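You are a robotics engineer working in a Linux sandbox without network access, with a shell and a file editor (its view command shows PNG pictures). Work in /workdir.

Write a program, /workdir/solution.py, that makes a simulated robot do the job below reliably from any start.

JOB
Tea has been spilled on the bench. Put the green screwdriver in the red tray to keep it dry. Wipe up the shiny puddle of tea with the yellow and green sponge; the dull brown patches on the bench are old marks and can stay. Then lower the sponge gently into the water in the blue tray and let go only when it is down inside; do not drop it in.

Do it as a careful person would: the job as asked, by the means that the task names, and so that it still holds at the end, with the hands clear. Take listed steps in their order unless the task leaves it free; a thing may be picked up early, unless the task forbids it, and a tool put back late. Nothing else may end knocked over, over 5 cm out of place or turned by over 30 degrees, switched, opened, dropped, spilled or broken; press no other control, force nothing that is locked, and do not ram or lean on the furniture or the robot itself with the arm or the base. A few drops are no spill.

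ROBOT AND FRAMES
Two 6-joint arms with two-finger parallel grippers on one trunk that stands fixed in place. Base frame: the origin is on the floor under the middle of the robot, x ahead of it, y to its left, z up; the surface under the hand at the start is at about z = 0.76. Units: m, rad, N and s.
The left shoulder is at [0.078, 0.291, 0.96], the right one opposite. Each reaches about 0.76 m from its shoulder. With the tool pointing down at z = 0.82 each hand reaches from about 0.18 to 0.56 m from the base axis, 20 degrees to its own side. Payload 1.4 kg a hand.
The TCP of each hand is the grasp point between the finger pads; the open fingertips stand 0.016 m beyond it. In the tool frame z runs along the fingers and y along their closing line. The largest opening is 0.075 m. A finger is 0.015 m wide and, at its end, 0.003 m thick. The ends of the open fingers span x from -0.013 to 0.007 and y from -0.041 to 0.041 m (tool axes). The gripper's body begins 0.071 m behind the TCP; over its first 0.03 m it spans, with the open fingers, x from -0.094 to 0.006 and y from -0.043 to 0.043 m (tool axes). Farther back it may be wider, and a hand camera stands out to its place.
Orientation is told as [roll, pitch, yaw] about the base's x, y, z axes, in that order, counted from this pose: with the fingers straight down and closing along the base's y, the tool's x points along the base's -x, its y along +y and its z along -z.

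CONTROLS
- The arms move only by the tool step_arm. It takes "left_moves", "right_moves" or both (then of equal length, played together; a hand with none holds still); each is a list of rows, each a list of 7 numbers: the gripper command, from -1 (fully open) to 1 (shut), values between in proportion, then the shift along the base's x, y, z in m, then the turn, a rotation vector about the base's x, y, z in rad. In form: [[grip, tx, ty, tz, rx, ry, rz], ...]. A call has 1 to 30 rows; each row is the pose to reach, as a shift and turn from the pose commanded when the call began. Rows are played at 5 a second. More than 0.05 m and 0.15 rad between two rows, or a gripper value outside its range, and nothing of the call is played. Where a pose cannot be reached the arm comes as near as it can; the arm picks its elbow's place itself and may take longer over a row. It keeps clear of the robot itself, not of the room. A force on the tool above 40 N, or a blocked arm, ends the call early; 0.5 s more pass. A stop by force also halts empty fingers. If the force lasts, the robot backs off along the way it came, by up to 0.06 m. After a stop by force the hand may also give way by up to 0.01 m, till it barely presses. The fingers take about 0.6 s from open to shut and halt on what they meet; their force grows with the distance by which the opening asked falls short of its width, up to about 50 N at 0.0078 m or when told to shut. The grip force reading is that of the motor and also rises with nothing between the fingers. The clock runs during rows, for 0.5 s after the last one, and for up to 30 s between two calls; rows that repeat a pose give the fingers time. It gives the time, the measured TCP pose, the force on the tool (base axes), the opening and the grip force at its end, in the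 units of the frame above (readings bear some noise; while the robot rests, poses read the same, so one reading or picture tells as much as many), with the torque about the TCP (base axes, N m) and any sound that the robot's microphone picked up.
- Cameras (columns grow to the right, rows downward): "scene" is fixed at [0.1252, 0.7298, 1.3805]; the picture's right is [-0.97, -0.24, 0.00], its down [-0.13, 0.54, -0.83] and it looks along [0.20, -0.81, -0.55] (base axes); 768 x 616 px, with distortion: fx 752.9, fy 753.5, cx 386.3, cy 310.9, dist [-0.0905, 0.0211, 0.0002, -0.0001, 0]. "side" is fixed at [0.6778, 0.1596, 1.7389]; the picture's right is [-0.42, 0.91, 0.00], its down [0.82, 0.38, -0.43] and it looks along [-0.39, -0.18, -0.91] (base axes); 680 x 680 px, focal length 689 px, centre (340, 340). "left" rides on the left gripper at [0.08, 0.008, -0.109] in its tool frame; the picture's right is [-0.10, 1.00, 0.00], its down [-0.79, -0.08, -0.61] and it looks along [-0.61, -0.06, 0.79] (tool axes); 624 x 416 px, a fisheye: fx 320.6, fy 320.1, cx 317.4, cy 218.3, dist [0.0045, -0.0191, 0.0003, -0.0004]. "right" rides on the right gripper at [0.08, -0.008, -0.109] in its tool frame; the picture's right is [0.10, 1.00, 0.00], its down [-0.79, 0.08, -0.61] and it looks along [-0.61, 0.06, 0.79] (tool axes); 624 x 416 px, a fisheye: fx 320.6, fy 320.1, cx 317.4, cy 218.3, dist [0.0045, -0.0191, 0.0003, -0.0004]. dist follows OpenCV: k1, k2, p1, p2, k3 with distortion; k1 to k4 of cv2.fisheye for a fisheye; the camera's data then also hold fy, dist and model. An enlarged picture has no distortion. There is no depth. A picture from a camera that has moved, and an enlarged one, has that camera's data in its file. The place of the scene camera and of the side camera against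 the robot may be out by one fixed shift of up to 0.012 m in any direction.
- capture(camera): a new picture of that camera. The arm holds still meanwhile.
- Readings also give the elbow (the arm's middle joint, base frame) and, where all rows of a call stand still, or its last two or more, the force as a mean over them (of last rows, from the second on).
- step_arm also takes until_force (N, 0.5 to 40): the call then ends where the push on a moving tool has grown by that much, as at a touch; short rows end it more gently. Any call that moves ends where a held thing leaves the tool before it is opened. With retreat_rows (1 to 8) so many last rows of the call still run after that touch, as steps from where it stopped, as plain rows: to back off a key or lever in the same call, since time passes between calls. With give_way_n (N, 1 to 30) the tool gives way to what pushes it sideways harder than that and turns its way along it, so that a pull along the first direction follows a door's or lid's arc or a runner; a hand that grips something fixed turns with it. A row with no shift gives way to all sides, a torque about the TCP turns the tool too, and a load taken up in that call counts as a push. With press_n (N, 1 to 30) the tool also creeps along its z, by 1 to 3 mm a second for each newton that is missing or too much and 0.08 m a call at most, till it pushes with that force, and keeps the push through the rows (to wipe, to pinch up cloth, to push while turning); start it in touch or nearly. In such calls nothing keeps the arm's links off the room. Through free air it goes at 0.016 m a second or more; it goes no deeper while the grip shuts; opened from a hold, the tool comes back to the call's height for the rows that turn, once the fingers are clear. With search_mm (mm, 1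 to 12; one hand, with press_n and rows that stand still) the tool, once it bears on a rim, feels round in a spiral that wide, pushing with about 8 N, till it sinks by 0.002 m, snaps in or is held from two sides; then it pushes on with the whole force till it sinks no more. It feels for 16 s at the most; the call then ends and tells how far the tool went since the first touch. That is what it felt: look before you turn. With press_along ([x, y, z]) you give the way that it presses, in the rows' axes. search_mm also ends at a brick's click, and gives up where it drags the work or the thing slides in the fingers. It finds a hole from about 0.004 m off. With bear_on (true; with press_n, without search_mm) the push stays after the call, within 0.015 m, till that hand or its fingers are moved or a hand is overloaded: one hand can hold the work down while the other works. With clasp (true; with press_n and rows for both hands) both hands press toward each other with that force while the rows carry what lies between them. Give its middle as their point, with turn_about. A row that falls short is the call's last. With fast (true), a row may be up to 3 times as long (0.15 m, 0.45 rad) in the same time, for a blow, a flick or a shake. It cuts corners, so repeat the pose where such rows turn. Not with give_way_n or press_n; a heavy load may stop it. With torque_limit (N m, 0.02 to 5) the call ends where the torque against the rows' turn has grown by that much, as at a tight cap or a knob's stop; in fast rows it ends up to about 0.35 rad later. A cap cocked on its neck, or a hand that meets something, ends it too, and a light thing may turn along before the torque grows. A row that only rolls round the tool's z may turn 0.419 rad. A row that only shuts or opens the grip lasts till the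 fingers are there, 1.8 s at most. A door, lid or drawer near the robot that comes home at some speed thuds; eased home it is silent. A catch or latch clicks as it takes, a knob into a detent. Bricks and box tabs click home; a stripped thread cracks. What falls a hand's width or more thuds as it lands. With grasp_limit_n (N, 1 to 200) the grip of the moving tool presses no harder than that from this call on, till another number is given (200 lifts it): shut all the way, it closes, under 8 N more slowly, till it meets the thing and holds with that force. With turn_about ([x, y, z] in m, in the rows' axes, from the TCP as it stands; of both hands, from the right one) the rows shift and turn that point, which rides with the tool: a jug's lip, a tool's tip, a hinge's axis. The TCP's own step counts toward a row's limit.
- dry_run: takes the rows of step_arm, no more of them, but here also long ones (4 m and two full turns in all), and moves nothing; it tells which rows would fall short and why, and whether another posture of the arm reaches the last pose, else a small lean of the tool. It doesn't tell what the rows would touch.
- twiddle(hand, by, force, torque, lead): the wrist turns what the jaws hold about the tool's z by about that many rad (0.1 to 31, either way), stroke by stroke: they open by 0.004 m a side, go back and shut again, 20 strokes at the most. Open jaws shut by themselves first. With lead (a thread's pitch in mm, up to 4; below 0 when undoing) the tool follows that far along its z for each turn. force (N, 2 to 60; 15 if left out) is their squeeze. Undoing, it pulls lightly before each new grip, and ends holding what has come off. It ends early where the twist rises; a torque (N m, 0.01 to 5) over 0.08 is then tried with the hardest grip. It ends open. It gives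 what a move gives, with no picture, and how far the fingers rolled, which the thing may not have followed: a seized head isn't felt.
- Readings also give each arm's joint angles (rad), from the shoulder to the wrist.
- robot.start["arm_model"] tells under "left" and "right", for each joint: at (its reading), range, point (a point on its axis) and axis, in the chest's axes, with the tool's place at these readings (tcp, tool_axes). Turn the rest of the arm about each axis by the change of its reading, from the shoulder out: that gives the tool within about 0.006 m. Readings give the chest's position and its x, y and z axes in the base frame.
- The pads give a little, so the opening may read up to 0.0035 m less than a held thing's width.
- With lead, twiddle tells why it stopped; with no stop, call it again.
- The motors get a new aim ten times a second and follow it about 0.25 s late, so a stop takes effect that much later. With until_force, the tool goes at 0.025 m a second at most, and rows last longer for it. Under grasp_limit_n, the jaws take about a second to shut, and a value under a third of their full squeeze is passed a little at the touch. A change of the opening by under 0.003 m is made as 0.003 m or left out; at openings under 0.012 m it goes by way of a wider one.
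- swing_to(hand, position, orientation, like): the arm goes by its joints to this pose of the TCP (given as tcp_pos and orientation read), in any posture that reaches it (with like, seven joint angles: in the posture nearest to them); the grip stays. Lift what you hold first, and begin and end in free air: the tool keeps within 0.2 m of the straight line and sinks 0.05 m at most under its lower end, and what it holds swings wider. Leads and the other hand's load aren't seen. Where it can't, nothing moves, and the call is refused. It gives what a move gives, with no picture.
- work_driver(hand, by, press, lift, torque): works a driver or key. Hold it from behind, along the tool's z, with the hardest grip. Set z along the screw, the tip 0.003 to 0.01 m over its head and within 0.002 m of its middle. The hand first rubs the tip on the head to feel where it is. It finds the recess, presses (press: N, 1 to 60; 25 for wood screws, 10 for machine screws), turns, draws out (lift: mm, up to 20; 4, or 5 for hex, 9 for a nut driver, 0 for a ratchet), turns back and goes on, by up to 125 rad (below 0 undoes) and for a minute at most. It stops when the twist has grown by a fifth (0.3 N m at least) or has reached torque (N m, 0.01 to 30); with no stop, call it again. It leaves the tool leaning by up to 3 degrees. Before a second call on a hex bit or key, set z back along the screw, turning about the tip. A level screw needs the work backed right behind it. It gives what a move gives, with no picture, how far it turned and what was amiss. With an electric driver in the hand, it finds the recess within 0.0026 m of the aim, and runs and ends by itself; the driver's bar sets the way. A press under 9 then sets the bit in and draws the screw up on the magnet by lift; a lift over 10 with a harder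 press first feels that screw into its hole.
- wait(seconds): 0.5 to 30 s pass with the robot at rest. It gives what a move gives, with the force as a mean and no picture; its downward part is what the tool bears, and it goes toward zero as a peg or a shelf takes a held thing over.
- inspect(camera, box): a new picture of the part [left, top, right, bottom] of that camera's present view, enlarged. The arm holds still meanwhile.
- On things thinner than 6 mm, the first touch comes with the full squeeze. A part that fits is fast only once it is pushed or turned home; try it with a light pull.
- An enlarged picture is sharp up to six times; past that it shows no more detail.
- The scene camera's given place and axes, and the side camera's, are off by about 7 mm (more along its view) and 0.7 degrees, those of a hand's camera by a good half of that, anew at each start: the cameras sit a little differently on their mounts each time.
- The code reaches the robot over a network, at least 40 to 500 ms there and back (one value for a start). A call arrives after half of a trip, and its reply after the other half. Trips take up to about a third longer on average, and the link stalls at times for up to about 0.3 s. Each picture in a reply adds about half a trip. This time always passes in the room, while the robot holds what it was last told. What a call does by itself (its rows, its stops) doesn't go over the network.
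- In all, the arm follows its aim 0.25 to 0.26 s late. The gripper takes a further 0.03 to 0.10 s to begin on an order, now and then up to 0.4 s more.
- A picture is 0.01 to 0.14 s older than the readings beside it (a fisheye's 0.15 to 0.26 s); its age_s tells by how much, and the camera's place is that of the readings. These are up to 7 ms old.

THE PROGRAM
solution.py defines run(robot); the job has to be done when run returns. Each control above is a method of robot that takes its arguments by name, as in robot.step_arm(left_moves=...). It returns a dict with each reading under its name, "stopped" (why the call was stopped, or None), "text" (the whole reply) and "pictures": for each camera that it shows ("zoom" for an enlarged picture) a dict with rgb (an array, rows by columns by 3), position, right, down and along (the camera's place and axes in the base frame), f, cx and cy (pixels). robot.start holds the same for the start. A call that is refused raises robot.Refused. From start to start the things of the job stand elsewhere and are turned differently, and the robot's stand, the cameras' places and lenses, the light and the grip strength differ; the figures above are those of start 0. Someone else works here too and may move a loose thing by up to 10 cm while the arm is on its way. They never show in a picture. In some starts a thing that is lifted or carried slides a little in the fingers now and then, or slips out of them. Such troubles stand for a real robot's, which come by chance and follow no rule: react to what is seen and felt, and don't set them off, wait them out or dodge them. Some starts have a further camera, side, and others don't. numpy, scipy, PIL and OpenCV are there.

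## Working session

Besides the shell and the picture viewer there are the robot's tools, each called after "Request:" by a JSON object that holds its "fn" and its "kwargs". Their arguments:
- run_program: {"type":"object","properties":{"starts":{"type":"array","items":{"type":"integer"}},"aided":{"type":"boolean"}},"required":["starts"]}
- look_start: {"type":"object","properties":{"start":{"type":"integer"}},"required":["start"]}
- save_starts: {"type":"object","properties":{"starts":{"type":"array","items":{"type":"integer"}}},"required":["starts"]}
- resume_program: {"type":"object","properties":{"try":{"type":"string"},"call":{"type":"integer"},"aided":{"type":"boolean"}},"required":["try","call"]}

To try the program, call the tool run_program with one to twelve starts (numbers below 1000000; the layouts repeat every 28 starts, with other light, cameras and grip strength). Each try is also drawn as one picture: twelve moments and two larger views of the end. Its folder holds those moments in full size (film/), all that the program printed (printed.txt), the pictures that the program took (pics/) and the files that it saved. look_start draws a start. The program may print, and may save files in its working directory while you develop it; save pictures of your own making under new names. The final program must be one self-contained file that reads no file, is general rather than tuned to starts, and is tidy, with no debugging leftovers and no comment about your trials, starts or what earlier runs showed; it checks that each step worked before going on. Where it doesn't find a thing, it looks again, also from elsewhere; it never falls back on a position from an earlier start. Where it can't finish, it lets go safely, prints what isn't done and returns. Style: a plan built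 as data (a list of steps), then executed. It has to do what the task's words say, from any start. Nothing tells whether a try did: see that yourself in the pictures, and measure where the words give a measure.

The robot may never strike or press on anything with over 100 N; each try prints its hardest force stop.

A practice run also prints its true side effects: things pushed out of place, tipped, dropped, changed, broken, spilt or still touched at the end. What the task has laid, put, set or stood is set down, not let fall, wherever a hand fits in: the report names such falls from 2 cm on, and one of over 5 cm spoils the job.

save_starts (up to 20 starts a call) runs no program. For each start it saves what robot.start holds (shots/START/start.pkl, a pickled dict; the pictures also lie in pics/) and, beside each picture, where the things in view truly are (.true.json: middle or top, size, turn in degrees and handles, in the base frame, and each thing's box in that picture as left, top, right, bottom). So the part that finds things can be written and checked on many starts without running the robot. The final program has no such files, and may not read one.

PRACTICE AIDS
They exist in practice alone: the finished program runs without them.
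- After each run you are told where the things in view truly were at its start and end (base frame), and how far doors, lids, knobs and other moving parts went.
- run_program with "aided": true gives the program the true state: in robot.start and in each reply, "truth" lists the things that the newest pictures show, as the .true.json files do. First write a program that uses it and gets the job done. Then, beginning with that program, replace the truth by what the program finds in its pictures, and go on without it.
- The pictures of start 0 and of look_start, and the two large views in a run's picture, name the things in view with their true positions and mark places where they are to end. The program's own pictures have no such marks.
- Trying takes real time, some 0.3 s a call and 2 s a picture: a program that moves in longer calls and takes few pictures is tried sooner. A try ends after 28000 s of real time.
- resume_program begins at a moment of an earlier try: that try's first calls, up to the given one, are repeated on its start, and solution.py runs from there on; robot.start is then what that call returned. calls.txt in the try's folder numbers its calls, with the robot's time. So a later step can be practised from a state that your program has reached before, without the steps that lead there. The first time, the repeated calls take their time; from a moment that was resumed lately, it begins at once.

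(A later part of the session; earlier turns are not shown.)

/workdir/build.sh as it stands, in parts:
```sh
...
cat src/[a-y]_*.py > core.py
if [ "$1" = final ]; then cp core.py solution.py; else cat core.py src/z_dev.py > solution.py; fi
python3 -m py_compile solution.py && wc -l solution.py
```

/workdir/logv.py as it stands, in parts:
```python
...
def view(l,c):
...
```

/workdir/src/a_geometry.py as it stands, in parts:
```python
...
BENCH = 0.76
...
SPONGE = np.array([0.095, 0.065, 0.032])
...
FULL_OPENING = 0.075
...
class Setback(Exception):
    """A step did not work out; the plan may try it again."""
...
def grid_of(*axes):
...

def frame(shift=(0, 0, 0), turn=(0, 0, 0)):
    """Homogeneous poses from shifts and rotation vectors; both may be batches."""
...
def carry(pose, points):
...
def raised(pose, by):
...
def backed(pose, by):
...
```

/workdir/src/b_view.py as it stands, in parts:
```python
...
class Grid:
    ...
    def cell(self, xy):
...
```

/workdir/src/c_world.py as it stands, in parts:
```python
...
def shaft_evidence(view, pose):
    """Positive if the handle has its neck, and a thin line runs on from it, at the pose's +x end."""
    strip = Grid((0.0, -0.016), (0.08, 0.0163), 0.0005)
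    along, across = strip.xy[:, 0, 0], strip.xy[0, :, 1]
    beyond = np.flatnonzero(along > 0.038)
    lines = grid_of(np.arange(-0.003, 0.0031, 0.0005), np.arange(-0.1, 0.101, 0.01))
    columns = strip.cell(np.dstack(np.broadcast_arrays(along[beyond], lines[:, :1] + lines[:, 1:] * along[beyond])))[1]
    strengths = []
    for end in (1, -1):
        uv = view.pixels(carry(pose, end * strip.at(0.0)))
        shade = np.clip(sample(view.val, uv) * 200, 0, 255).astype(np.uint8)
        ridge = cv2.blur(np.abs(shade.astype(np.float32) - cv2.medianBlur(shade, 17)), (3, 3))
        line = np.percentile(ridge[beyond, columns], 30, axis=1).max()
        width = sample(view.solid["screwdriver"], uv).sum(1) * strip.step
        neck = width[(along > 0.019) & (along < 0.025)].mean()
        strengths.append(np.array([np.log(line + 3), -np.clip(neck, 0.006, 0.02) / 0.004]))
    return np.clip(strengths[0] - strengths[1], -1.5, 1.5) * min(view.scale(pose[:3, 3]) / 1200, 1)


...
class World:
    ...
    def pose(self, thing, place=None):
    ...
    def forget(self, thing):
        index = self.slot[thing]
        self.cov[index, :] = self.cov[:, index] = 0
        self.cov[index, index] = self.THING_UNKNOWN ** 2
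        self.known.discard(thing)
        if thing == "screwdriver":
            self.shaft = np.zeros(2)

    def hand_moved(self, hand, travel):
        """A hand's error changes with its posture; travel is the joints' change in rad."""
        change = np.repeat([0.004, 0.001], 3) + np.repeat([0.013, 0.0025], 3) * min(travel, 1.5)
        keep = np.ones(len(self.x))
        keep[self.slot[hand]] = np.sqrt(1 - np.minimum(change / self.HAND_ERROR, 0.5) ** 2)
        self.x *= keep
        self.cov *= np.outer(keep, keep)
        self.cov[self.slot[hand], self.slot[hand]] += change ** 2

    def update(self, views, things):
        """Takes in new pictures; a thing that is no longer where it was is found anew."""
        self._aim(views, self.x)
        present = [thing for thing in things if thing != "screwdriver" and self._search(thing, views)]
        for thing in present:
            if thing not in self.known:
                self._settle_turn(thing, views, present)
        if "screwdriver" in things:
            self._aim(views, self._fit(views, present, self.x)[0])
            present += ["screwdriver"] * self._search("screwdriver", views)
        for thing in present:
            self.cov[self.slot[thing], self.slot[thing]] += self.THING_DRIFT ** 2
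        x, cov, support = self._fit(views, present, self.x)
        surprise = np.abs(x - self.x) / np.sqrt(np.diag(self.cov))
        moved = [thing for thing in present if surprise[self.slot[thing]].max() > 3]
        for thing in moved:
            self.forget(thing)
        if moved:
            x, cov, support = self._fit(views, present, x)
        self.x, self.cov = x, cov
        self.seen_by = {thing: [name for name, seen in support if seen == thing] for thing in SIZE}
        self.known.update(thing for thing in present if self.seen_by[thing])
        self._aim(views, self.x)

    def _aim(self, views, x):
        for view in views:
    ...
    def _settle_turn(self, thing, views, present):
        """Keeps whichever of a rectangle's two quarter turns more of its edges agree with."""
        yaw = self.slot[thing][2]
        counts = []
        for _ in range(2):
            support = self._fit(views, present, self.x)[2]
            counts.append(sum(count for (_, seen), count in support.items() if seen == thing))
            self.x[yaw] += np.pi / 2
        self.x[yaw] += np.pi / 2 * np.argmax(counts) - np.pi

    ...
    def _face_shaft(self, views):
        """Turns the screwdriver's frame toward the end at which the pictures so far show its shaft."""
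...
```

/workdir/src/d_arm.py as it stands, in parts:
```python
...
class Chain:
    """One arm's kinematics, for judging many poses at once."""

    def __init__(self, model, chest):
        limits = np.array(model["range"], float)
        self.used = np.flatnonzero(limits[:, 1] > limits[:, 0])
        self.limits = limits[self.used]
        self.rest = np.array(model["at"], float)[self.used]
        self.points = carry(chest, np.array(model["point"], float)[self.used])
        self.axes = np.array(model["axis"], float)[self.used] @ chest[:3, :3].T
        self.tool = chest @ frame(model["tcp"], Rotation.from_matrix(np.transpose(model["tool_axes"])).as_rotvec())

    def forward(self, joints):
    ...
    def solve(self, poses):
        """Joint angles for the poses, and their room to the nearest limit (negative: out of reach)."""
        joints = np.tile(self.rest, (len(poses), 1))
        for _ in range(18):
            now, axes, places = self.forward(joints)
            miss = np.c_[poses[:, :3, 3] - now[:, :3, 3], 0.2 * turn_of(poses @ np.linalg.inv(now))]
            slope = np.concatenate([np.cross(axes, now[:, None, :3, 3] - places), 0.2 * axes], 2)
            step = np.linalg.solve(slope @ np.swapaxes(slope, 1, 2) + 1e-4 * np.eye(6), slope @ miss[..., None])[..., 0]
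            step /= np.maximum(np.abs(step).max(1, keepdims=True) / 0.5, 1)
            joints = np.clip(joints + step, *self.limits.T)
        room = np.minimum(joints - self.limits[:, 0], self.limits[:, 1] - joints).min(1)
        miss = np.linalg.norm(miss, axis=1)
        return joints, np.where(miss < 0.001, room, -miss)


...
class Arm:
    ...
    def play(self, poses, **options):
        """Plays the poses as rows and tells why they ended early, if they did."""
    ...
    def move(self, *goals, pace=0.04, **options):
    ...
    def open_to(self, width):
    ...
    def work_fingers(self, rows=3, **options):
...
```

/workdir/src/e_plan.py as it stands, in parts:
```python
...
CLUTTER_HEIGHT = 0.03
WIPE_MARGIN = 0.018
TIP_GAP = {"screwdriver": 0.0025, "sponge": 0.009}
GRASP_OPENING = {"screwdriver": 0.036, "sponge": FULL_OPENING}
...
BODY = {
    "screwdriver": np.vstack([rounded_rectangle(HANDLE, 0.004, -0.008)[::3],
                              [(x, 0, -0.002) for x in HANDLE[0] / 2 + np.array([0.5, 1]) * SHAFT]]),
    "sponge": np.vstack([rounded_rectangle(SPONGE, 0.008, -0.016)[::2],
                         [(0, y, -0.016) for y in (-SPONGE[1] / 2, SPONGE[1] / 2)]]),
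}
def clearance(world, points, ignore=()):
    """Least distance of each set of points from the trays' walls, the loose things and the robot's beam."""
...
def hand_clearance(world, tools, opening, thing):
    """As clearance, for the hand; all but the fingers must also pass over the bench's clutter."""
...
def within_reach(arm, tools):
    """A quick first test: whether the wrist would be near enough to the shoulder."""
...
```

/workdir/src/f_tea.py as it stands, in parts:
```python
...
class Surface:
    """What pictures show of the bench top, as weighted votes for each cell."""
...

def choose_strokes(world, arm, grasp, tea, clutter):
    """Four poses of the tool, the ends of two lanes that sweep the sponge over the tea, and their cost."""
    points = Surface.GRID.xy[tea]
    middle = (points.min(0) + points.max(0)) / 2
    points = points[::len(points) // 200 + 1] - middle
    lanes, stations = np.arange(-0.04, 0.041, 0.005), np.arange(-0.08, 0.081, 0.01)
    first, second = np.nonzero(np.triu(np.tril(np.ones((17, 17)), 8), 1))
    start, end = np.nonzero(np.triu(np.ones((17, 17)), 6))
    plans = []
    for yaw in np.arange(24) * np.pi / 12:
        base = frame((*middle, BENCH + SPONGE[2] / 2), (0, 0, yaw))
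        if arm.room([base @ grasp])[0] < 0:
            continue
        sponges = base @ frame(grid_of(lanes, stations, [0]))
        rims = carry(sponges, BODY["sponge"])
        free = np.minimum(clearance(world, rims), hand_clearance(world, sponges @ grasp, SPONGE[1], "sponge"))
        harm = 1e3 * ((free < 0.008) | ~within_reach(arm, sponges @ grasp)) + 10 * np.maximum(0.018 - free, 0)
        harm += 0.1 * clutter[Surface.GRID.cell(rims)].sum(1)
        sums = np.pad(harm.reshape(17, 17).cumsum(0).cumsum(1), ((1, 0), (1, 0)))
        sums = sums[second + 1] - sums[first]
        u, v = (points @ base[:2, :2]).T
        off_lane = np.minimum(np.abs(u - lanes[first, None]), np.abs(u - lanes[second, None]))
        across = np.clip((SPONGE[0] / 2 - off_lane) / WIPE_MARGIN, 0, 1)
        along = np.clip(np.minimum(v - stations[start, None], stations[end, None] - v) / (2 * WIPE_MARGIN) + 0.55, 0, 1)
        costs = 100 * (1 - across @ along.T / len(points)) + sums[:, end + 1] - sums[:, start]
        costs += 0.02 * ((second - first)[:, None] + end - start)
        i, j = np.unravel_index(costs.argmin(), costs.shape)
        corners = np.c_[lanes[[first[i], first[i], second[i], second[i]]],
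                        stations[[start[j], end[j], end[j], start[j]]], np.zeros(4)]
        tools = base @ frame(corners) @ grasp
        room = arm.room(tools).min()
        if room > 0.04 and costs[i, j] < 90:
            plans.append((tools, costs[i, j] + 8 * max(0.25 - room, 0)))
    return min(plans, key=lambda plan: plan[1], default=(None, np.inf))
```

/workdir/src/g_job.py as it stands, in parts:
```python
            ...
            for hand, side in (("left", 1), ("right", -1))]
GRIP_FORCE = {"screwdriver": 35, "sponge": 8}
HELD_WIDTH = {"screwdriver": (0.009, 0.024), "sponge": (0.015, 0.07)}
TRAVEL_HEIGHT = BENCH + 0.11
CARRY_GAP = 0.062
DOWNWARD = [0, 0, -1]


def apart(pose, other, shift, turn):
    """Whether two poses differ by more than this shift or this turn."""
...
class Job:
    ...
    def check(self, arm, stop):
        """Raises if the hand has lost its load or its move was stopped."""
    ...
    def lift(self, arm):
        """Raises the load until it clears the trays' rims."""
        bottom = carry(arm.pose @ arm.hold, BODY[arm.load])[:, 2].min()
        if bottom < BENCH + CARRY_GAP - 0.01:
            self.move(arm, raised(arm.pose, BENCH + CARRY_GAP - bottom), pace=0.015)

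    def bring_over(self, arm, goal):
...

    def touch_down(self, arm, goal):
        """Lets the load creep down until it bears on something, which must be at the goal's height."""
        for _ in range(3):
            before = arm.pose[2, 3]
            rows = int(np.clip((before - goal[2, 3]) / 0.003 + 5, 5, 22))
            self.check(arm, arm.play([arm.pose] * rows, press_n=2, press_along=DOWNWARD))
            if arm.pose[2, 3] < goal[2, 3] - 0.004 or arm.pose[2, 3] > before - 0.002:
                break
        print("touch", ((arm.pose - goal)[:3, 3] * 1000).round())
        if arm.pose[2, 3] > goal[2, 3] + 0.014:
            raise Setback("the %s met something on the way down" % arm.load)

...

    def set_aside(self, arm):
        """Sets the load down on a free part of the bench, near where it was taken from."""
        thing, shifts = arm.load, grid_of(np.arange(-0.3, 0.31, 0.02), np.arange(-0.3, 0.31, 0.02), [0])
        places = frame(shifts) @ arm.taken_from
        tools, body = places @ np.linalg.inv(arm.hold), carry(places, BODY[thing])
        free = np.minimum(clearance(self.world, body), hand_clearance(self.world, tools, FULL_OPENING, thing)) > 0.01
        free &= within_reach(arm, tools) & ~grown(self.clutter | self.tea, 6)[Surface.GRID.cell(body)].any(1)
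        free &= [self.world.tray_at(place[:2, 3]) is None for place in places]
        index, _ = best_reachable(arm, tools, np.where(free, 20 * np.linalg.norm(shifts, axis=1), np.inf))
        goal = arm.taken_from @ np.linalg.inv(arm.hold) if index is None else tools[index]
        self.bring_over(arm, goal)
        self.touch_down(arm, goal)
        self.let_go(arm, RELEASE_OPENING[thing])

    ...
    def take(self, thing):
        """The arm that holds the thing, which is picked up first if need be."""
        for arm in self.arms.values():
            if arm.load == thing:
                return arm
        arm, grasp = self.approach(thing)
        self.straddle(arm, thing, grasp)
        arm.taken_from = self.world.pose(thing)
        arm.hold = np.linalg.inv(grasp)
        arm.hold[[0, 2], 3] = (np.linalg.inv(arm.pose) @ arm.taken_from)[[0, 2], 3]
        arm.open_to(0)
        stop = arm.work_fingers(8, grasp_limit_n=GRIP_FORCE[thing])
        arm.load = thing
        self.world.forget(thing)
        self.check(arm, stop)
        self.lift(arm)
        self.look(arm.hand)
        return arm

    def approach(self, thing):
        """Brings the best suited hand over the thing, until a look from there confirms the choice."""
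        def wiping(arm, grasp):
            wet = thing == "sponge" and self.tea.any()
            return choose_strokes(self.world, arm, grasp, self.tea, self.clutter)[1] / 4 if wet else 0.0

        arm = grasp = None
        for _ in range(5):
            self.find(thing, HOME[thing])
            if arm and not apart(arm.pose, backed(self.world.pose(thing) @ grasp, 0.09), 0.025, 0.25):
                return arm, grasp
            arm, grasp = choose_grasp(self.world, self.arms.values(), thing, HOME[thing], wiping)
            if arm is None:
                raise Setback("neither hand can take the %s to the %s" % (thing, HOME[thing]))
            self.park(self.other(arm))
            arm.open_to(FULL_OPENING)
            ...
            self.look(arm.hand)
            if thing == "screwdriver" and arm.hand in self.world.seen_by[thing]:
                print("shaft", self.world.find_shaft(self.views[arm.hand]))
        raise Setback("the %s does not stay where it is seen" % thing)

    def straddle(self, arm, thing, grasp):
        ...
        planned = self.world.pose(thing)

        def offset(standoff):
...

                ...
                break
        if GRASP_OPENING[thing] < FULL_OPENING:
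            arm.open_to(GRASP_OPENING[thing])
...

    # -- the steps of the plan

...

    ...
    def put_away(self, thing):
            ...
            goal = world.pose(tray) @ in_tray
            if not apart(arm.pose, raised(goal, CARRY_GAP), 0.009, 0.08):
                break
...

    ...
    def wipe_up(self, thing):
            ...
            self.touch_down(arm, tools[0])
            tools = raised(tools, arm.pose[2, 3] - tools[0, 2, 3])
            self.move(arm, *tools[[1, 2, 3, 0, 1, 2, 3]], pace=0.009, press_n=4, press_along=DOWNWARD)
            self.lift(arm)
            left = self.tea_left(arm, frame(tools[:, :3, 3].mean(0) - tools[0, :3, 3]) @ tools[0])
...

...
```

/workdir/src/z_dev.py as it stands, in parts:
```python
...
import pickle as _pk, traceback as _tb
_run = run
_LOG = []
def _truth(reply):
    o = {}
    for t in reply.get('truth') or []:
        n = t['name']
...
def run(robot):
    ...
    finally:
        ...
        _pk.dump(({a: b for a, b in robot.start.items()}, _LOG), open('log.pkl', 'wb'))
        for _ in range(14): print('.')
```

```bash
cd /workdir && cat > ed.py <<'EOF'
def sub(path, old, new):
    s=open(path).read()
    assert s.count(old)==1, (path, old, s.count(old))
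    open(path,'w').write(s.replace(old,new))
def between(path, a, b, new):
    s=open(path).read(); i=s.index(a); j=s.index(b,i) if b else len(s)
    open(path,'w').write(s[:i]+new+s[j:])
EOF
python3 - <<'EOF'
from ed import *
sub('src/c_world.py', '''    return np.clip(strengths[0] - strengths[1], -1.5, 1.5) * min(''', '''    return np.clip(strengths[0] - strengths[1], -1.5, 1.5).sum() * min(''')
sub('src/c_world.py', '''        self.known.update(thing for thing in present if self.seen_by[thing])
        self._aim(views, self.x)
''', '''        self.known.update(thing for thing in present if self.seen_by[thing])
        self._aim(views, self.x)
        self._face_shaft([view for view in views if view.name in self.seen_by["screwdriver"]])
''')
sub('src/d_arm.py', '''        miss = np.linalg.norm(miss, axis=1)
''', '''        room = np.minimum(room, 0.5 * (joints[:, self.ELBOW] - self.limits[self.ELBOW, 0]) ** 2)
        miss = np.linalg.norm(miss, axis=1)
''')
sub('src/d_arm.py', '''for judging many poses at once."""
''', '''for judging many poses at once."""

    ELBOW = 2
''')
sub('src/d_arm.py', 'their room to the nearest limit (negative: out of reach)', 'their room to a limit or to full stretch (negative: out of reach)')

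sub('src/e_plan.py', '''WIPE_MARGIN = 0.018
TIP_GAP = {"screwdriver": 0.0025, "sponge": 0.009}''', '''WIPE_MARGIN = 0.020
CLUTTER_MARGIN = 0.035
TIP_GAP = {"screwdriver": 0.0, "sponge": 0.011}''')

between('src/f_tea.py', 'def choose_strokes', None, '''def choose_strokes(world, arm, grasp, tea, clutter):
    """Four poses of the tool, out along one lane and back along another, that sweep the tea; and their cost.

    The sponge is to overlap the tea on all sides, start beside it, and keep away from everything else.
    """
    points = Surface.GRID.xy[tea]
    middle = (points.min(0) + points.max(0)) / 2
    points = points[::len(points) // 200 + 1] - middle
    elbow_room = cv2.distanceTransform((~clutter).astype(np.uint8), cv2.DIST_L2, 5) * Surface.GRID.step
    crowding = 2 * np.maximum(1 - elbow_room / CLUTTER_MARGIN, 0) ** 2
    lanes, stations = np.linspace(-0.04, 0.04, 17), np.linspace(-0.09, 0.09, 25)
    first, second = np.nonzero(np.triu(np.tril(np.ones((17, 17)), 8), 1))
    near, far = np.nonzero(np.triu(np.ones((25, 25)), 8))
    plans = []
    for yaw in np.arange(24) * np.pi / 12:
        base = frame((*middle, BENCH + SPONGE[2] / 2), (0, 0, yaw))
        if arm.room([base @ grasp])[0] < 0:
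            continue
        sponges = base @ frame(grid_of(lanes, stations, [0]))
        rims = carry(sponges, BODY["sponge"])
        free = np.minimum(clearance(world, rims), hand_clearance(world, sponges @ grasp, SPONGE[1], "sponge"))
        harm = 1e3 * ((free < 0.008) | ~within_reach(arm, sponges @ grasp)) + 10 * np.maximum(0.018 - free, 0)
        harm += crowding[Surface.GRID.cell(rims)].max(1)
        sums = np.pad(harm.reshape(17, 25).cumsum(0).cumsum(1), ((1, 0), (1, 0)))
        sums = sums[second + 1] - sums[first]
        u, v = (points @ base[:2, :2]).T
        off_lane = np.minimum(np.abs(u - lanes[first, None]), np.abs(u - lanes[second, None]))
        off_ends = np.maximum(stations[near, None] - v, v - stations[far, None])
        across, along = (np.clip((size / 2 - off) / WIPE_MARGIN, 0, 1) for size, off in zip(SPONGE, (off_lane, off_ends)))
        covered = (np.abs(v - stations[:, None]) < SPONGE[1] / 2).mean(1)
        costs = 100 * (1 - across @ along.T / len(points)) + sums[:, far + 1] - sums[:, near]
        costs += 12 * np.minimum(covered[near], covered[far]) + 0.02 * ((second - first)[:, None] + far - near)
        i, j = np.unravel_index(costs.argmin(), costs.shape)
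        start, end = sorted((near[j], far[j]), key=covered.__getitem__)
        corners = np.c_[lanes[[first[i], first[i], second[i], second[i]]], stations[[start, end, end, start]], np.zeros(4)]
        tools = base @ frame(corners) @ grasp
        room = arm.room(tools).min()
        if room > 0.04 and costs[i, j] < 90:
            plans.append((tools, costs[i, j] + 8 * max(0.25 - room, 0)))
    return min(plans, key=lambda plan: plan[1], default=(None, np.inf))
''')

G='src/g_job.py'
sub(G, '''            if thing == "screwdriver" and arm.hand in self.world.seen_by[thing]:
                print("shaft", self.world.find_shaft(self.views[arm.hand]))
''', '')
sub(G, '''GRIP_FORCE = {"screwdriver": 35, "sponge": 8}
HELD_WIDTH = {"screwdriver": (0.009, 0.024), "sponge": (0.015, 0.07)}
''', '''GRIP_OPENING = {"screwdriver": 0.0, "sponge": 0.046}
GRIP_FORCE = 35
HELD_WIDTH = {"screwdriver": (0.009, 0.024), "sponge": (0.04, 0.07)}
''')
sub(G, '''DOWNWARD = [0, 0, -1]
''', '''LIGHT_TOUCH = {"press_n": 2, "press_along": [0, 0, -1]}
''')
between(G, '    def touch_down', '    def set_aside', '''    def touch_down(self, arm, goal, tolerance=0.014):
        """Lets the hand creep down until it bears on something, which must be at the goal's height."""
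        for _ in range(3):
            before = arm.pose[2, 3]
            rows = int(np.clip((before - goal[2, 3]) / 0.003 + 5, 5, 22))
            self.check(arm, arm.play([arm.pose] * rows, **LIGHT_TOUCH))
            if arm.pose[2, 3] < goal[2, 3] - 0.004 or arm.pose[2, 3] > before - 0.002:
                break
        print("touch", ((arm.pose - goal)[:3, 3] * 1000).round())
        if arm.pose[2, 3] > goal[2, 3] + tolerance:
            raise Setback("the %s hand met something on the way down" % arm.hand)

    def drag(self, arm, *places):
        """Slides the load over the bench with a light touch, taking the tool through these level places."""
        goals = [frame((*(place - arm.pose[:2, 3]), 0)) @ arm.pose for place in places]
        self.move(arm, *goals, pace=0.009, **LIGHT_TOUCH)

    def let_go(self, arm, opening):
        """Opens the fingers, takes the weight off them and draws them back."""
        arm.open_to(opening)
        arm.load = None
        arm.work_fingers(4)
        ways = ((0, 0.014), (0.03, 0.025), (0.04, 0.075))
        self.move(arm, *[raised(backed(arm.pose, back), up) for back, up in ways], pace=0.012)

''')
sub(G, '''        arm.open_to(0)
        stop = arm.work_fingers(8, grasp_limit_n=GRIP_FORCE[thing])
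''', '''        arm.open_to(GRIP_OPENING[thing])
        stop = arm.work_fingers(8, grasp_limit_n=GRIP_FORCE)
''')
between(G, '''        if GRASP_OPENING[thing] < FULL_OPENING:''', '''    # -- the steps''', '''        if thing == "screwdriver":
            arm.open_to(GRASP_OPENING[thing])
            arm.work_fingers()
            arm.move(backed(self.world.pose(thing) @ grasp, 0.004), pace=0.008, until_force=18)
            self.touch_down(arm, self.world.pose(thing) @ grasp, 0.009)
            return
        for _ in range(3):
            arm.move(self.world.pose(thing) @ grasp, pace=0.008, until_force=18)
            if (offset(0) < [0.008, 0.007, 0.005]).all():
                return
        raise Setback("the fingers do not get around the %s" % thing)

''')
sub(G, '''            tools = raised(tools, arm.pose[2, 3] - tools[0, 2, 3])
            self.move(arm, *tools[[1, 2, 3, 0, 1, 2, 3]], pace=0.009, press_n=4, press_along=DOWNWARD)
''', '''            _, out, over, back = tools[:, :2, 3]
            self.drag(arm, out)
            lag = out - arm.pose[:2, 3]
            print("lag", (lag * 1000).round())
            self.drag(arm, out, over, back - lag)
''')
sub(G, '''        bottom = carry(arm.pose @ arm.hold, BODY[arm.load])[:, 2].min()
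        if bottom < BENCH + CARRY_GAP - 0.01:
            self.move(arm, raised(arm.pose, BENCH + CARRY_GAP - bottom), pace=0.015)
''', '''        for _ in range(2):
            missing = BENCH + CARRY_GAP - carry(arm.pose @ arm.hold, BODY[arm.load])[:, 2].min()
            if missing > 0.008:
                self.move(arm, raised(arm.pose, missing), pace=0.015)
''')
sub(G, '''            if not apart(arm.pose, raised(goal, CARRY_GAP), 0.009, 0.08):''',
       '''            if not apart(arm.pose, raised(goal, arm.pose[2, 3] - goal[2, 3]), 0.009, 0.08):''')

Z='src/z_dev.py'
sub(Z, '''_run = run
''', '''_run = run
_OUT = []
_print = print
def print(*a): _OUT.append(' '.join(str(x) for x in a))
''')
sub(Z, '''        for _ in range(14): print('.')''', '''        open('dev.txt', 'w').write('\\n'.join(_OUT) + '\\n')
        _print(' / '.join(l[:90] for l in _OUT if l.startswith(('Setback', 'Not done', 'tea left'))), 't', [e[2]['t'] for e in _LOG if e[0] == 'step_arm'][-1:])''')
EOF
./build.sh; time python3 tmp/t_plan2.py
```

```text
1368 solution.py
 0 left  lean   0 yaw   15 c 0.3 lay 0.3 room 0.63 len 0.10 w 0.005 3.5s 2.5s
 1 left  lean  25 yaw  180 c 0.3 lay 0.4 room 0.62 len 0.11 w 0.010 7.5s 2.0s
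 2 left  lean  36 yaw  180 c 3.9 lay 4.0 room 1.04 len 0.11 w 0.005 6.7s 1.9s
 3 left  lean  31 yaw -165 c 0.3 lay 0.5 room 0.95 len 0.10 w 0.010 12.1s 1.4s
 4 left  lean  36 yaw  180 c 0.4 lay 0.6 room 0.85 len 0.12 w 0.010 11.4s 1.6s
 5 left  lean   0 yaw -165 c 0.4 lay 0.7 room 0.65 len 0.11 w 0.010 4.2s 2.3s
 6 left  lean  18 yaw -165 c 1.0 lay 0.4 room 0.71 len 0.11 w 0.005 10.0s 1.7s
 7 left  lean  10 yaw   15 c 0.3 lay 0.3 room 0.78 len 0.10 w 0.005 5.8s 2.1s
 8 left  lean   0 yaw   15 c 0.3 lay 0.3 room 0.55 len 0.10 w 0.010 5.4s 2.4s
 9 left  lean  36 yaw   15 c 0.3 lay 2.1 room 0.80 len 0.11 w 0.010 8.0s 2.0s
10 left  lean  36 yaw   15 c 0.4 lay 0.7 room 0.96 len 0.12 w 0.010 9.3s 1.8s
11 left  lean  25 yaw  180 c 0.6 lay 0.4 room 0.92 len 0.10 w 0.010 10.7s 1.3s
12 left  lean   0 yaw -165 c 0.3 lay 0.3 room 0.64 len 0.10 w 0.010 3.2s 2.1s
13 left  lean  25 yaw  180 c 0.3 lay 0.4 room 0.70 len 0.11 w 0.010 7.3s 1.9s
14 left  lean  10 yaw   15 c 0.3 lay 0.3 room 0.32 len 0.11 w 0.010 8.3s 1.5s
15 left  lean   0 yaw  180 c 0.3 lay 0.4 room 0.49 len 0.10 w 0.010 5.4s 1.8s
16 left  lean   0 yaw -165 c 0.3 lay 0.3 room 0.68 len 0.10 w 0.010 2.7s 1.8s
17 left  lean   0 yaw -165 c 0.3 lay 0.3 room 0.46 len 0.11 w 0.010 2.5s 1.7s
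18 left  lean  31 yaw   15 c 0.4 lay 0.7 room 0.92 len 0.11 w 0.010 8.0s 2.1s
19 left  lean   0 yaw    0 c 2.7 lay 0.3 room 0.42 len 0.11 w 0.005 8.9s 2.1s
20 left  lean  31 yaw  165 c 0.4 lay 0.7 room 0.99 len 0.11 w 0.020 8.5s 1.6s
21 left  lean   0 yaw -165 c 0.3 lay 0.3 room 0.72 len 0.11 w 0.010 2.8s 2.1s
22 left  lean  18 yaw    0 c 0.4 lay 0.4 room 0.80 len 0.11 w 0.010 7.2s 1.5s
23 left  lean  31 yaw   15 c 0.3 lay 0.5 room 1.00 len 0.10 w 0.010 8.6s 1.3s
24 left  lean  10 yaw    0 c 0.4 lay 0.4 room 0.62 len 0.12 w 0.010 5.6s 0.8s
25 left  lean   0 yaw -165 c 0.3 lay 0.3 room 0.48 len 0.12 w 0.005 1.2s 0.8s
26 left  lean  25 yaw   15 c 0.3 lay 0.4 room 0.48 len 0.10 w 0.010 3.2s 0.8s
27 left  lean  10 yaw   15 c 0.4 lay 0.3 room 0.52 len 0.12 w 0.005 1.7s 0.5s
real	2m2.671s
user	3m52.130s
sys	0m0.868s
```

View /workdir/tmp/m1.png

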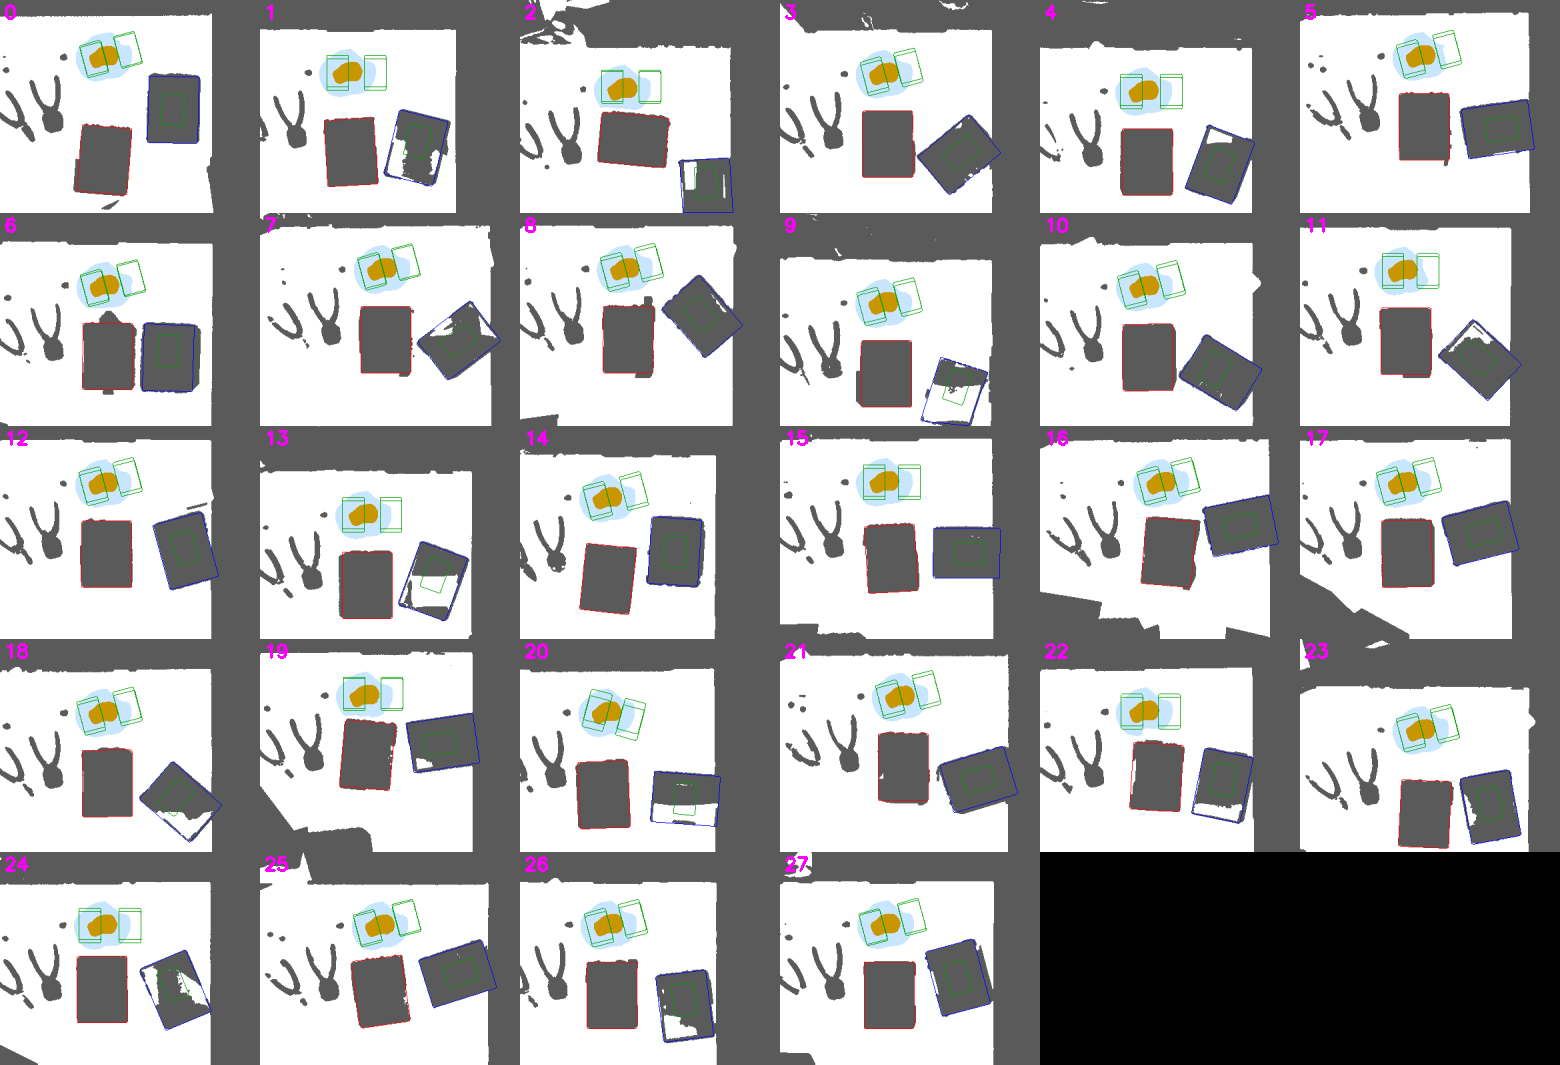

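Request:
{"fn": "run_program", "kwargs": {"starts": [19,2,14,9], "aided": true}}

```text
start 19: the program ran to its end; ended at 180 s after 122 calls; force stops 0; side effects: none; picture: runs/009_start19/film.png
truly, at the start (base frame, m): terminal screwdriver middle [0.288, -0.267, 0.768], turned -47.0 degrees; tray reject top [0.507, -0.012, 0.763], turned 175.0 degrees; sponge middle [0.275, 0.207, 0.776]; TO TEST tray middle [0.471, 0.214, 0.78], turned -82.0 degrees; lead plug middle [0.328, -0.131, 0.764], turned to 0.0 degrees (shut 0.0, open 75.0); lead cable middle [0.341, -0.182, 0.763], turned to -0.0 degrees (shut 0.0, open 75.0); output lead middle [0.358, -0.217, 0.763], turned -141.0 degrees; rubber band middle [0.371, -0.229, 0.761], turned -90.0 degrees; crimping pliers middle [0.467, -0.17, 0.766], turned 12.0 degrees; wire offcut middle [0.34, -0.277, 0.761], turned -90.0 degrees; wire offcut middle [0.352, -0.276, 0.761], turned -90.0 degrees; REJECT tray middle [0.507, -0.012, 0.78], turned 175.0 degrees; wire offcut middle [0.329, -0.291, 0.761], turned -90.0 degrees; crimping pliers handle middle [0.471, -0.198, 0.766], turned to 0.0 degrees (shut 0.0, open 32.0); lead plug middle [0.365, -0.301, 0.764], turned to -0.1 degrees (shut 0.0, open 75.0); wire offcut middle [0.317, -0.312, 0.761], turned -90.0 degrees
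truly, at the end (base frame, m): terminal screwdriver middle [0.516, 0.009, 0.772], turned -5.0 degrees; tray reject top [0.507, -0.012, 0.763], turned 175.0 degrees; sponge middle [0.475, 0.222, 0.78]; TO TEST tray middle [0.471, 0.214, 0.78], turned -82.0 degrees; wire offcut middle [0.317, -0.312, 0.761], turned -90.0 degrees; wire offcut middle [0.31, -0.356, 0.761], turned -90.0 degrees; lead plug middle [0.351, -0.337, 0.764], turned to -0.1 degrees (shut 0.0, open 75.0); wire offcut middle [0.329, -0.291, 0.761], turned -90.0 degrees; wire offcut middle [0.34, -0.277, 0.761], turned -90.0 degrees; lead plug middle [0.365, -0.301, 0.764], turned to -0.1 degrees (shut 0.0, open 75.0); wire offcut middle [0.352, -0.276, 0.761], turned -90.0 degrees; lead cable middle [0.378, -0.352, 0.763], turned to -0.1 degrees (shut 0.0, open 75.0); lead cable middle [0.373, -0.385, 0.763], turned to -0.1 degrees (shut 0.0, open 75.0); output lead middle [0.399, -0.347, 0.762], turned -10.0 degrees; output lead middle [0.391, -0.389, 0.762], turned -153.0 degrees; lead plug middle [0.375, -0.42, 0.764], turned to -0.0 degrees (shut 0.0, open 75.0)
truly, parts that move: lead plug turns from 0 (shut) to 75 (open) degrees: 0 at the start, 0 to 0 on the way, 0 at the end; lead cable turns from 0 (shut) to 75 (open) degrees: -0 at the start, -0 to -0 on the way, -0 at the end; crimping pliers handle turns from 0 (shut) to 32 (open) degrees: 0 at the start, 0 to 0 on the way, 0 at the end; lead plug turns from 0 (shut) to 75 (open) degrees: -0.1 at the start, -0.1 to -0.1 on the way, -0.1 at the end; lead plug turns from 0 (shut) to 75 (open) degrees: -0.1 at the start, -0.1 to -0.1 on the way, -0.1 at the end; lead cable turns from 0 (shut) to 75 (open) degrees: -0.1 at the start,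 -0.1 to -0.1 on the way, -0.1 at the end; lead cable turns from 0 (shut) to 75 (open) degrees: -0.1 at the start, -0.1 to -0.1 on the way, -0.1 at the end; lead plug turns from 0 (shut) to 75 (open) degrees: -0 at the start, -0 to -0 on the way, -0 at the end
Setback: the screwdriver has moved / Setback: the left hand was stopped (stopped in row 2 (left hand): the held thing left the  / tea left cm2 0.0 t [178.2]

start 2: the program ran to its end; ended at 138 s after 112 calls; force stops 0; side effects: none; picture: runs/009_start2/film.png
truly, at the start (base frame, m): terminal screwdriver middle [0.384, -0.101, 0.768], turned 4.0 degrees; tray reject top [0.581, 0.012, 0.763], turned -96.0 degrees; sponge middle [0.519, 0.213, 0.776]; TO TEST tray middle [0.738, 0.229, 0.78], turned 3.0 degrees; wired led driver middle [0.334, -0.499, 0.77], turned 15.0 degrees; wired led driver middle [0.369, -0.488, 0.77], turned 16.0 degrees; output lead middle [0.343, -0.54, 0.774], turned 15.0 degrees; wired led driver middle [0.405, -0.477, 0.77], turned 16.0 degrees; output lead middle [0.379, -0.528, 0.774], turned 16.0 degrees; wired led driver middle [0.436, -0.456, 0.77], turned 16.0 degrees; output lead middle [0.412, -0.52, 0.773], turned 16.0 degrees; lead cable middle [0.365, -0.571, 0.773], turned to 1.1 degrees (shut 0.0, open 75.0); lead cable middle [0.405, -0.556, 0.775], turned to 1.8 degrees (shut 0.0, open 75.0); output lead middle [0.441, -0.5, 0.774], turned 16.0 degrees; wire offcut middle [0.417, -0.312, 0.761], turned -90.0 degrees; lead cable middle [0.43, -0.555, 0.771], turned to 1.1 degrees (shut 0.0, open 75.0)
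truly, at the end (base frame, m): terminal screwdriver middle [0.596, 0.02, 0.772], turned 98.0 degrees; tray reject top [0.575, 0.009, 0.763], turned -98.0 degrees; sponge middle [0.693, 0.199, 0.78]; TO TEST tray middle [0.738, 0.229, 0.78], turned 3.0 degrees; wire offcut middle [0.417, -0.312, 0.761], turned -90.0 degrees; wire offcut middle [0.429, -0.291, 0.761], turned -90.0 degrees; wire offcut middle [0.441, -0.276, 0.761], turned -90.0 degrees; lead plug middle [0.451, -0.337, 0.764], turned to -0.1 degrees (shut 0.0, open 75.0); wire offcut middle [0.452, -0.276, 0.761], turned -90.0 degrees; lead plug middle [0.465, -0.3, 0.764], turned to -0.1 degrees (shut 0.0, open 75.0); wired led driver middle [0.334, -0.499, 0.77], turned 15.0 degrees; wired led driver middle [0.369, -0.488, 0.77], turned 16.0 degrees; wired led driver middle [0.405, -0.477, 0.77], turned 16.0 degrees; lead cable middle [0.478, -0.352, 0.763], turned to -0.1 degrees (shut 0.0, open 75.0); wired led driver middle [0.436, -0.456, 0.77], turned 16.0 degrees; terminal release button middle [0.368, -0.513, 0.779], slid to -0.0 (shut 0.0, open 0.002)
truly, parts that move: lead cable turns from 0 (shut) to 75 (open) degrees: 1.1 at the start, 1.1 to 1.1 on the way, 1.1 at the end; lead cable turns from 0 (shut) to 75 (open) degrees: 1.8 at the start, 1.8 to 1.8 on the way, 1.8 at the end; lead cable turns from 0 (shut) to 75 (open) degrees: 1.1 at the start, 1.1 to 1.1 on the way, 1.1 at the end; lead plug turns from 0 (shut) to 75 (open) degrees: -0.1 at the start, -0.1 to -0.1 on the way, -0.1 at the end; lead plug turns from 0 (shut) to 75 (open) degrees: -0.1 at the start, -0.1 to -0.1 on the way, -0.1 at the end; lead cable turns from 0 (shut) to 75 (open) degrees: -0.1 at the start, -0.1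 to -0.1 on the way, -0.1 at the end; lead cable turns from 0 (shut) to 75 (open) degrees: -0.1 at the start, -0.1 to -0.1 on the way, -0.1 at the end; terminal release button slides from 0 (shut) to 2 (open) mm: -0 at the start, -0 to -0 on the way, -0 at the end
Setback: the left hand was stopped (stopped in row 2 (left hand): the held thing left the  / tea left cm2 0.0 t [137.7]

start 14: the program ran to its end; ended at 149 s after 117 calls; force stops 0; side effects: none; picture: runs/009_start14/film.png
truly, at the start (base frame, m): terminal screwdriver middle [0.314, -0.245, 0.768], turned -39.0 degrees; tray reject top [0.621, -0.069, 0.763], turned 174.0 degrees; sponge middle [0.336, 0.15, 0.776]; TO TEST tray middle [0.539, 0.13, 0.78], turned -3.0 degrees; lead plug middle [0.378, -0.181, 0.764], turned to 0.0 degrees (shut 0.0, open 75.0); lead cable middle [0.391, -0.232, 0.763], turned to -0.0 degrees (shut 0.0, open 75.0); output lead middle [0.408, -0.267, 0.763], turned -141.0 degrees; rubber band middle [0.421, -0.279, 0.761], turned -90.0 degrees; wire offcut middle [0.39, -0.327, 0.761], turned -90.0 degrees; wire offcut middle [0.402, -0.326, 0.761], turned -90.0 degrees; wire offcut middle [0.379, -0.341, 0.761], turned -90.0 degrees; wire offcut middle [0.367, -0.362, 0.761], turned -90.0 degrees; crimping pliers middle [0.517, -0.22, 0.766], turned 12.0 degrees; lead plug middle [0.415, -0.351, 0.764], turned to -0.1 degrees (shut 0.0, open 75.0); crimping pliers handle middle [0.521, -0.248, 0.766], turned to 0.0 degrees (shut 0.0, open 32.0); lead plug middle [0.401, -0.387, 0.764], turned to -0.1 degrees (shut 0.0, open 75.0)
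truly, at the end (base frame, m): terminal screwdriver middle [0.64, -0.058, 0.772], turned -21.0 degrees; tray reject top [0.623, -0.07, 0.763], turned 174.0 degrees; sponge middle [0.533, 0.127, 0.78]; TO TEST tray middle [0.539, 0.13, 0.78], turned -3.0 degrees; wire offcut middle [0.367, -0.362, 0.761], turned -90.0 degrees; wire offcut middle [0.379, -0.341, 0.761], turned -90.0 degrees; wire offcut middle [0.39, -0.327, 0.761], turned -90.0 degrees; wire offcut middle [0.402, -0.326, 0.761], turned -90.0 degrees; wire offcut middle [0.36, -0.406, 0.761], turned -90.0 degrees; lead plug middle [0.415, -0.351, 0.764], turned to -0.1 degrees (shut 0.0, open 75.0); lead plug middle [0.401, -0.387, 0.764], turned to -0.1 degrees (shut 0.0, open 75.0); output lead middle [0.408, -0.267, 0.763], turned -141.0 degrees; lead cable middle [0.391, -0.232, 0.763], turned to -0.0 degrees (shut 0.0, open 75.0); rubber band middle [0.421, -0.279, 0.761], turned -90.0 degrees; lead cable middle [0.428, -0.402, 0.763], turned to -0.1 degrees (shut 0.0, open 75.0); lead plug middle [0.378, -0.181, 0.764], turned to 0.0 degrees (shut 0.0, open 75.0)
truly, parts that move: lead plug turns from 0 (shut) to 75 (open) degrees: 0 at the start, 0 to 0 on the way, 0 at the end; lead cable turns from 0 (shut) to 75 (open) degrees: -0 at the start, -0 to -0 on the way, -0 at the end; lead plug turns from 0 (shut) to 75 (open) degrees: -0.1 at the start, -0.1 to -0.1 on the way, -0.1 at the end; crimping pliers handle turns from 0 (shut) to 32 (open) degrees: 0 at the start, 0 to 0 on the way, 0 at the end; lead plug turns from 0 (shut) to 75 (open) degrees: -0.1 at the start, -0.1 to -0.1 on the way, -0.1 at the end; lead cable turns from 0 (shut) to 75 (open) degrees: -0 at the start, -0 to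 -0 on the way, -0 at the end; lead cable turns from 0 (shut) to 75 (open) degrees: -0.1 at the start, -0.1 to -0.1 on the way, -0.1 at the end; flat nose pliers handle turns from 0 (shut) to 32 (open) degrees: -0 at the start, -0 to -0 on the way, -0 at the end
Setback: the left hand was stopped (stopped in row 1 (left hand): the held thing left the  / tea left cm2 0.0 t [148.1]

start 9: the program ran to its end; ended at 56 s after 42 calls; force stops 11, the hardest at 50 N; side effects: screwdriver green is still touched; sponge was laid on the spill, not wiped over it; picture: runs/009_start9/film.png
truly, at the start (base frame, m): terminal screwdriver middle [0.312, -0.235, 0.768], turned 90.0 degrees; tray reject top [0.64, -0.01, 0.763], turned 0.0 degrees; sponge middle [0.393, 0.234, 0.776]; TO TEST tray middle [0.706, 0.192, 0.78], turned 162.0 degrees; lead plug middle [0.428, -0.131, 0.764], turned to 0.0 degrees (shut 0.0, open 75.0); lead cable middle [0.441, -0.182, 0.763], turned to -0.0 degrees (shut 0.0, open 75.0); output lead middle [0.458, -0.217, 0.763], turned -141.0 degrees; rubber band middle [0.471, -0.229, 0.761], turned -90.0 degrees; wire offcut middle [0.44, -0.277, 0.761], turned -90.0 degrees; wire offcut middle [0.429, -0.291, 0.761], turned -90.0 degrees; wire offcut middle [0.452, -0.276, 0.761], turned -90.0 degrees; wire offcut middle [0.417, -0.312, 0.761], turned -90.0 degrees; lead plug middle [0.465, -0.301, 0.764], turned to -0.1 degrees (shut 0.0, open 75.0); crimping pliers middle [0.567, -0.17, 0.766], turned 12.0 degrees; lead plug middle [0.451, -0.337, 0.764], turned to -0.1 degrees (shut 0.0, open 75.0); crimping pliers handle middle [0.571, -0.198, 0.766], turned to 0.0 degrees (shut 0.0, open 32.0)
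truly, at the end (base frame, m): terminal screwdriver middle [0.559, -0.089, 0.793], turned -2.0 degrees; tray reject top [0.619, -0.028, 0.763], turned -2.0 degrees; sponge middle [0.393, 0.234, 0.776]; TO TEST tray middle [0.706, 0.192, 0.78], turned 162.0 degrees; crimping pliers middle [0.567, -0.17, 0.766], turned 12.0 degrees; lead plug middle [0.428, -0.131, 0.764], turned to 0.0 degrees (shut 0.0, open 75.0); REJECT tray middle [0.619, -0.028, 0.78], turned -2.0 degrees; lead cable middle [0.441, -0.182, 0.763], turned to -0.0 degrees (shut 0.0, open 75.0); crimping pliers handle middle [0.571, -0.198, 0.766], turned to 0.0 degrees (shut 0.0, open 32.0); output lead middle [0.458, -0.217, 0.763], turned -141.0 degrees; rubber band middle [0.471, -0.229, 0.761], turned -90.0 degrees; wire offcut middle [0.452, -0.276, 0.761], turned -90.0 degrees; flat nose pliers middle [0.603, -0.271, 0.766], turned 39.0 degrees; wire offcut middle [0.44, -0.277, 0.761], turned -90.0 degrees; lead plug middle [0.465, -0.301, 0.764], turned to -0.1 degrees (shut 0.0, open 75.0); wire offcut middle [0.429, -0.291, 0.761], turned -90.0 degrees
truly, parts that move: lead plug turns from 0 (shut) to 75 (open) degrees: 0 at the start, 0 to 0 on the way, 0 at the end; lead cable turns from 0 (shut) to 75 (open) degrees: -0 at the start, -0.1 to -0 on the way, -0 at the end; lead plug turns from 0 (shut) to 75 (open) degrees: -0.1 at the start, -0.1 to -0.1 on the way, -0.1 at the end; lead plug turns from 0 (shut) to 75 (open) degrees: -0.1 at the start, -0.1 to -0.1 on the way, -0.1 at the end; crimping pliers handle turns from 0 (shut) to 32 (open) degrees: 0 at the start, 0 to 0 on the way, 0 at the end; lead cable turns from 0 (shut) to 75 (open) degrees: -0.1 at the start, -0.1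 to -0.1 on the way, -0.1 at the end; lead cable turns from 0 (shut) to 75 (open) degrees: -0.1 at the start, -0.1 to -0.1 on the way, -0.1 at the end; lead cable turns from 0 (shut) to 75 (open) degrees: -0 at the start, -0 to -0 on the way, -0 at the end
Setback: the right hand was stopped (stopped in row 4 (right hand): the force on the tool  / Setback: the right hand was stopped (stopped in row 4 (right hand): the force on the tool  / Setback: the right hand was stopped (stopped in row 4 (right hand): the force on the tool  / Setback: the right hand was stopped (stopped in row 2 (right hand): the force on the tool  / Setback: the right hand was stopped (stopped in row 4 (right hand): the force on the tool  / Setback: the right hand was stopped (stopped in row 4 (right hand): the force on the tool  / Setback: the right hand was stopped (stopped in row 4 (right hand): the force on the tool  / Setback: the right hand was stopped (stopped in row 3 (right hand): the force on the tool  / Setback: the right hand was stopped (stopped in row 4 (right hand): the force on the tool  / Setback: the right hand was stopped (stopped in row 3 (right hand): the force on the tool  / Setback: the right hand was stopped (stopped in row 3 (right hand): the force on the tool  / Not done: put the screwdriver in the red tray; wipe up the tea with the sponge; lower the  t [56.3]
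```

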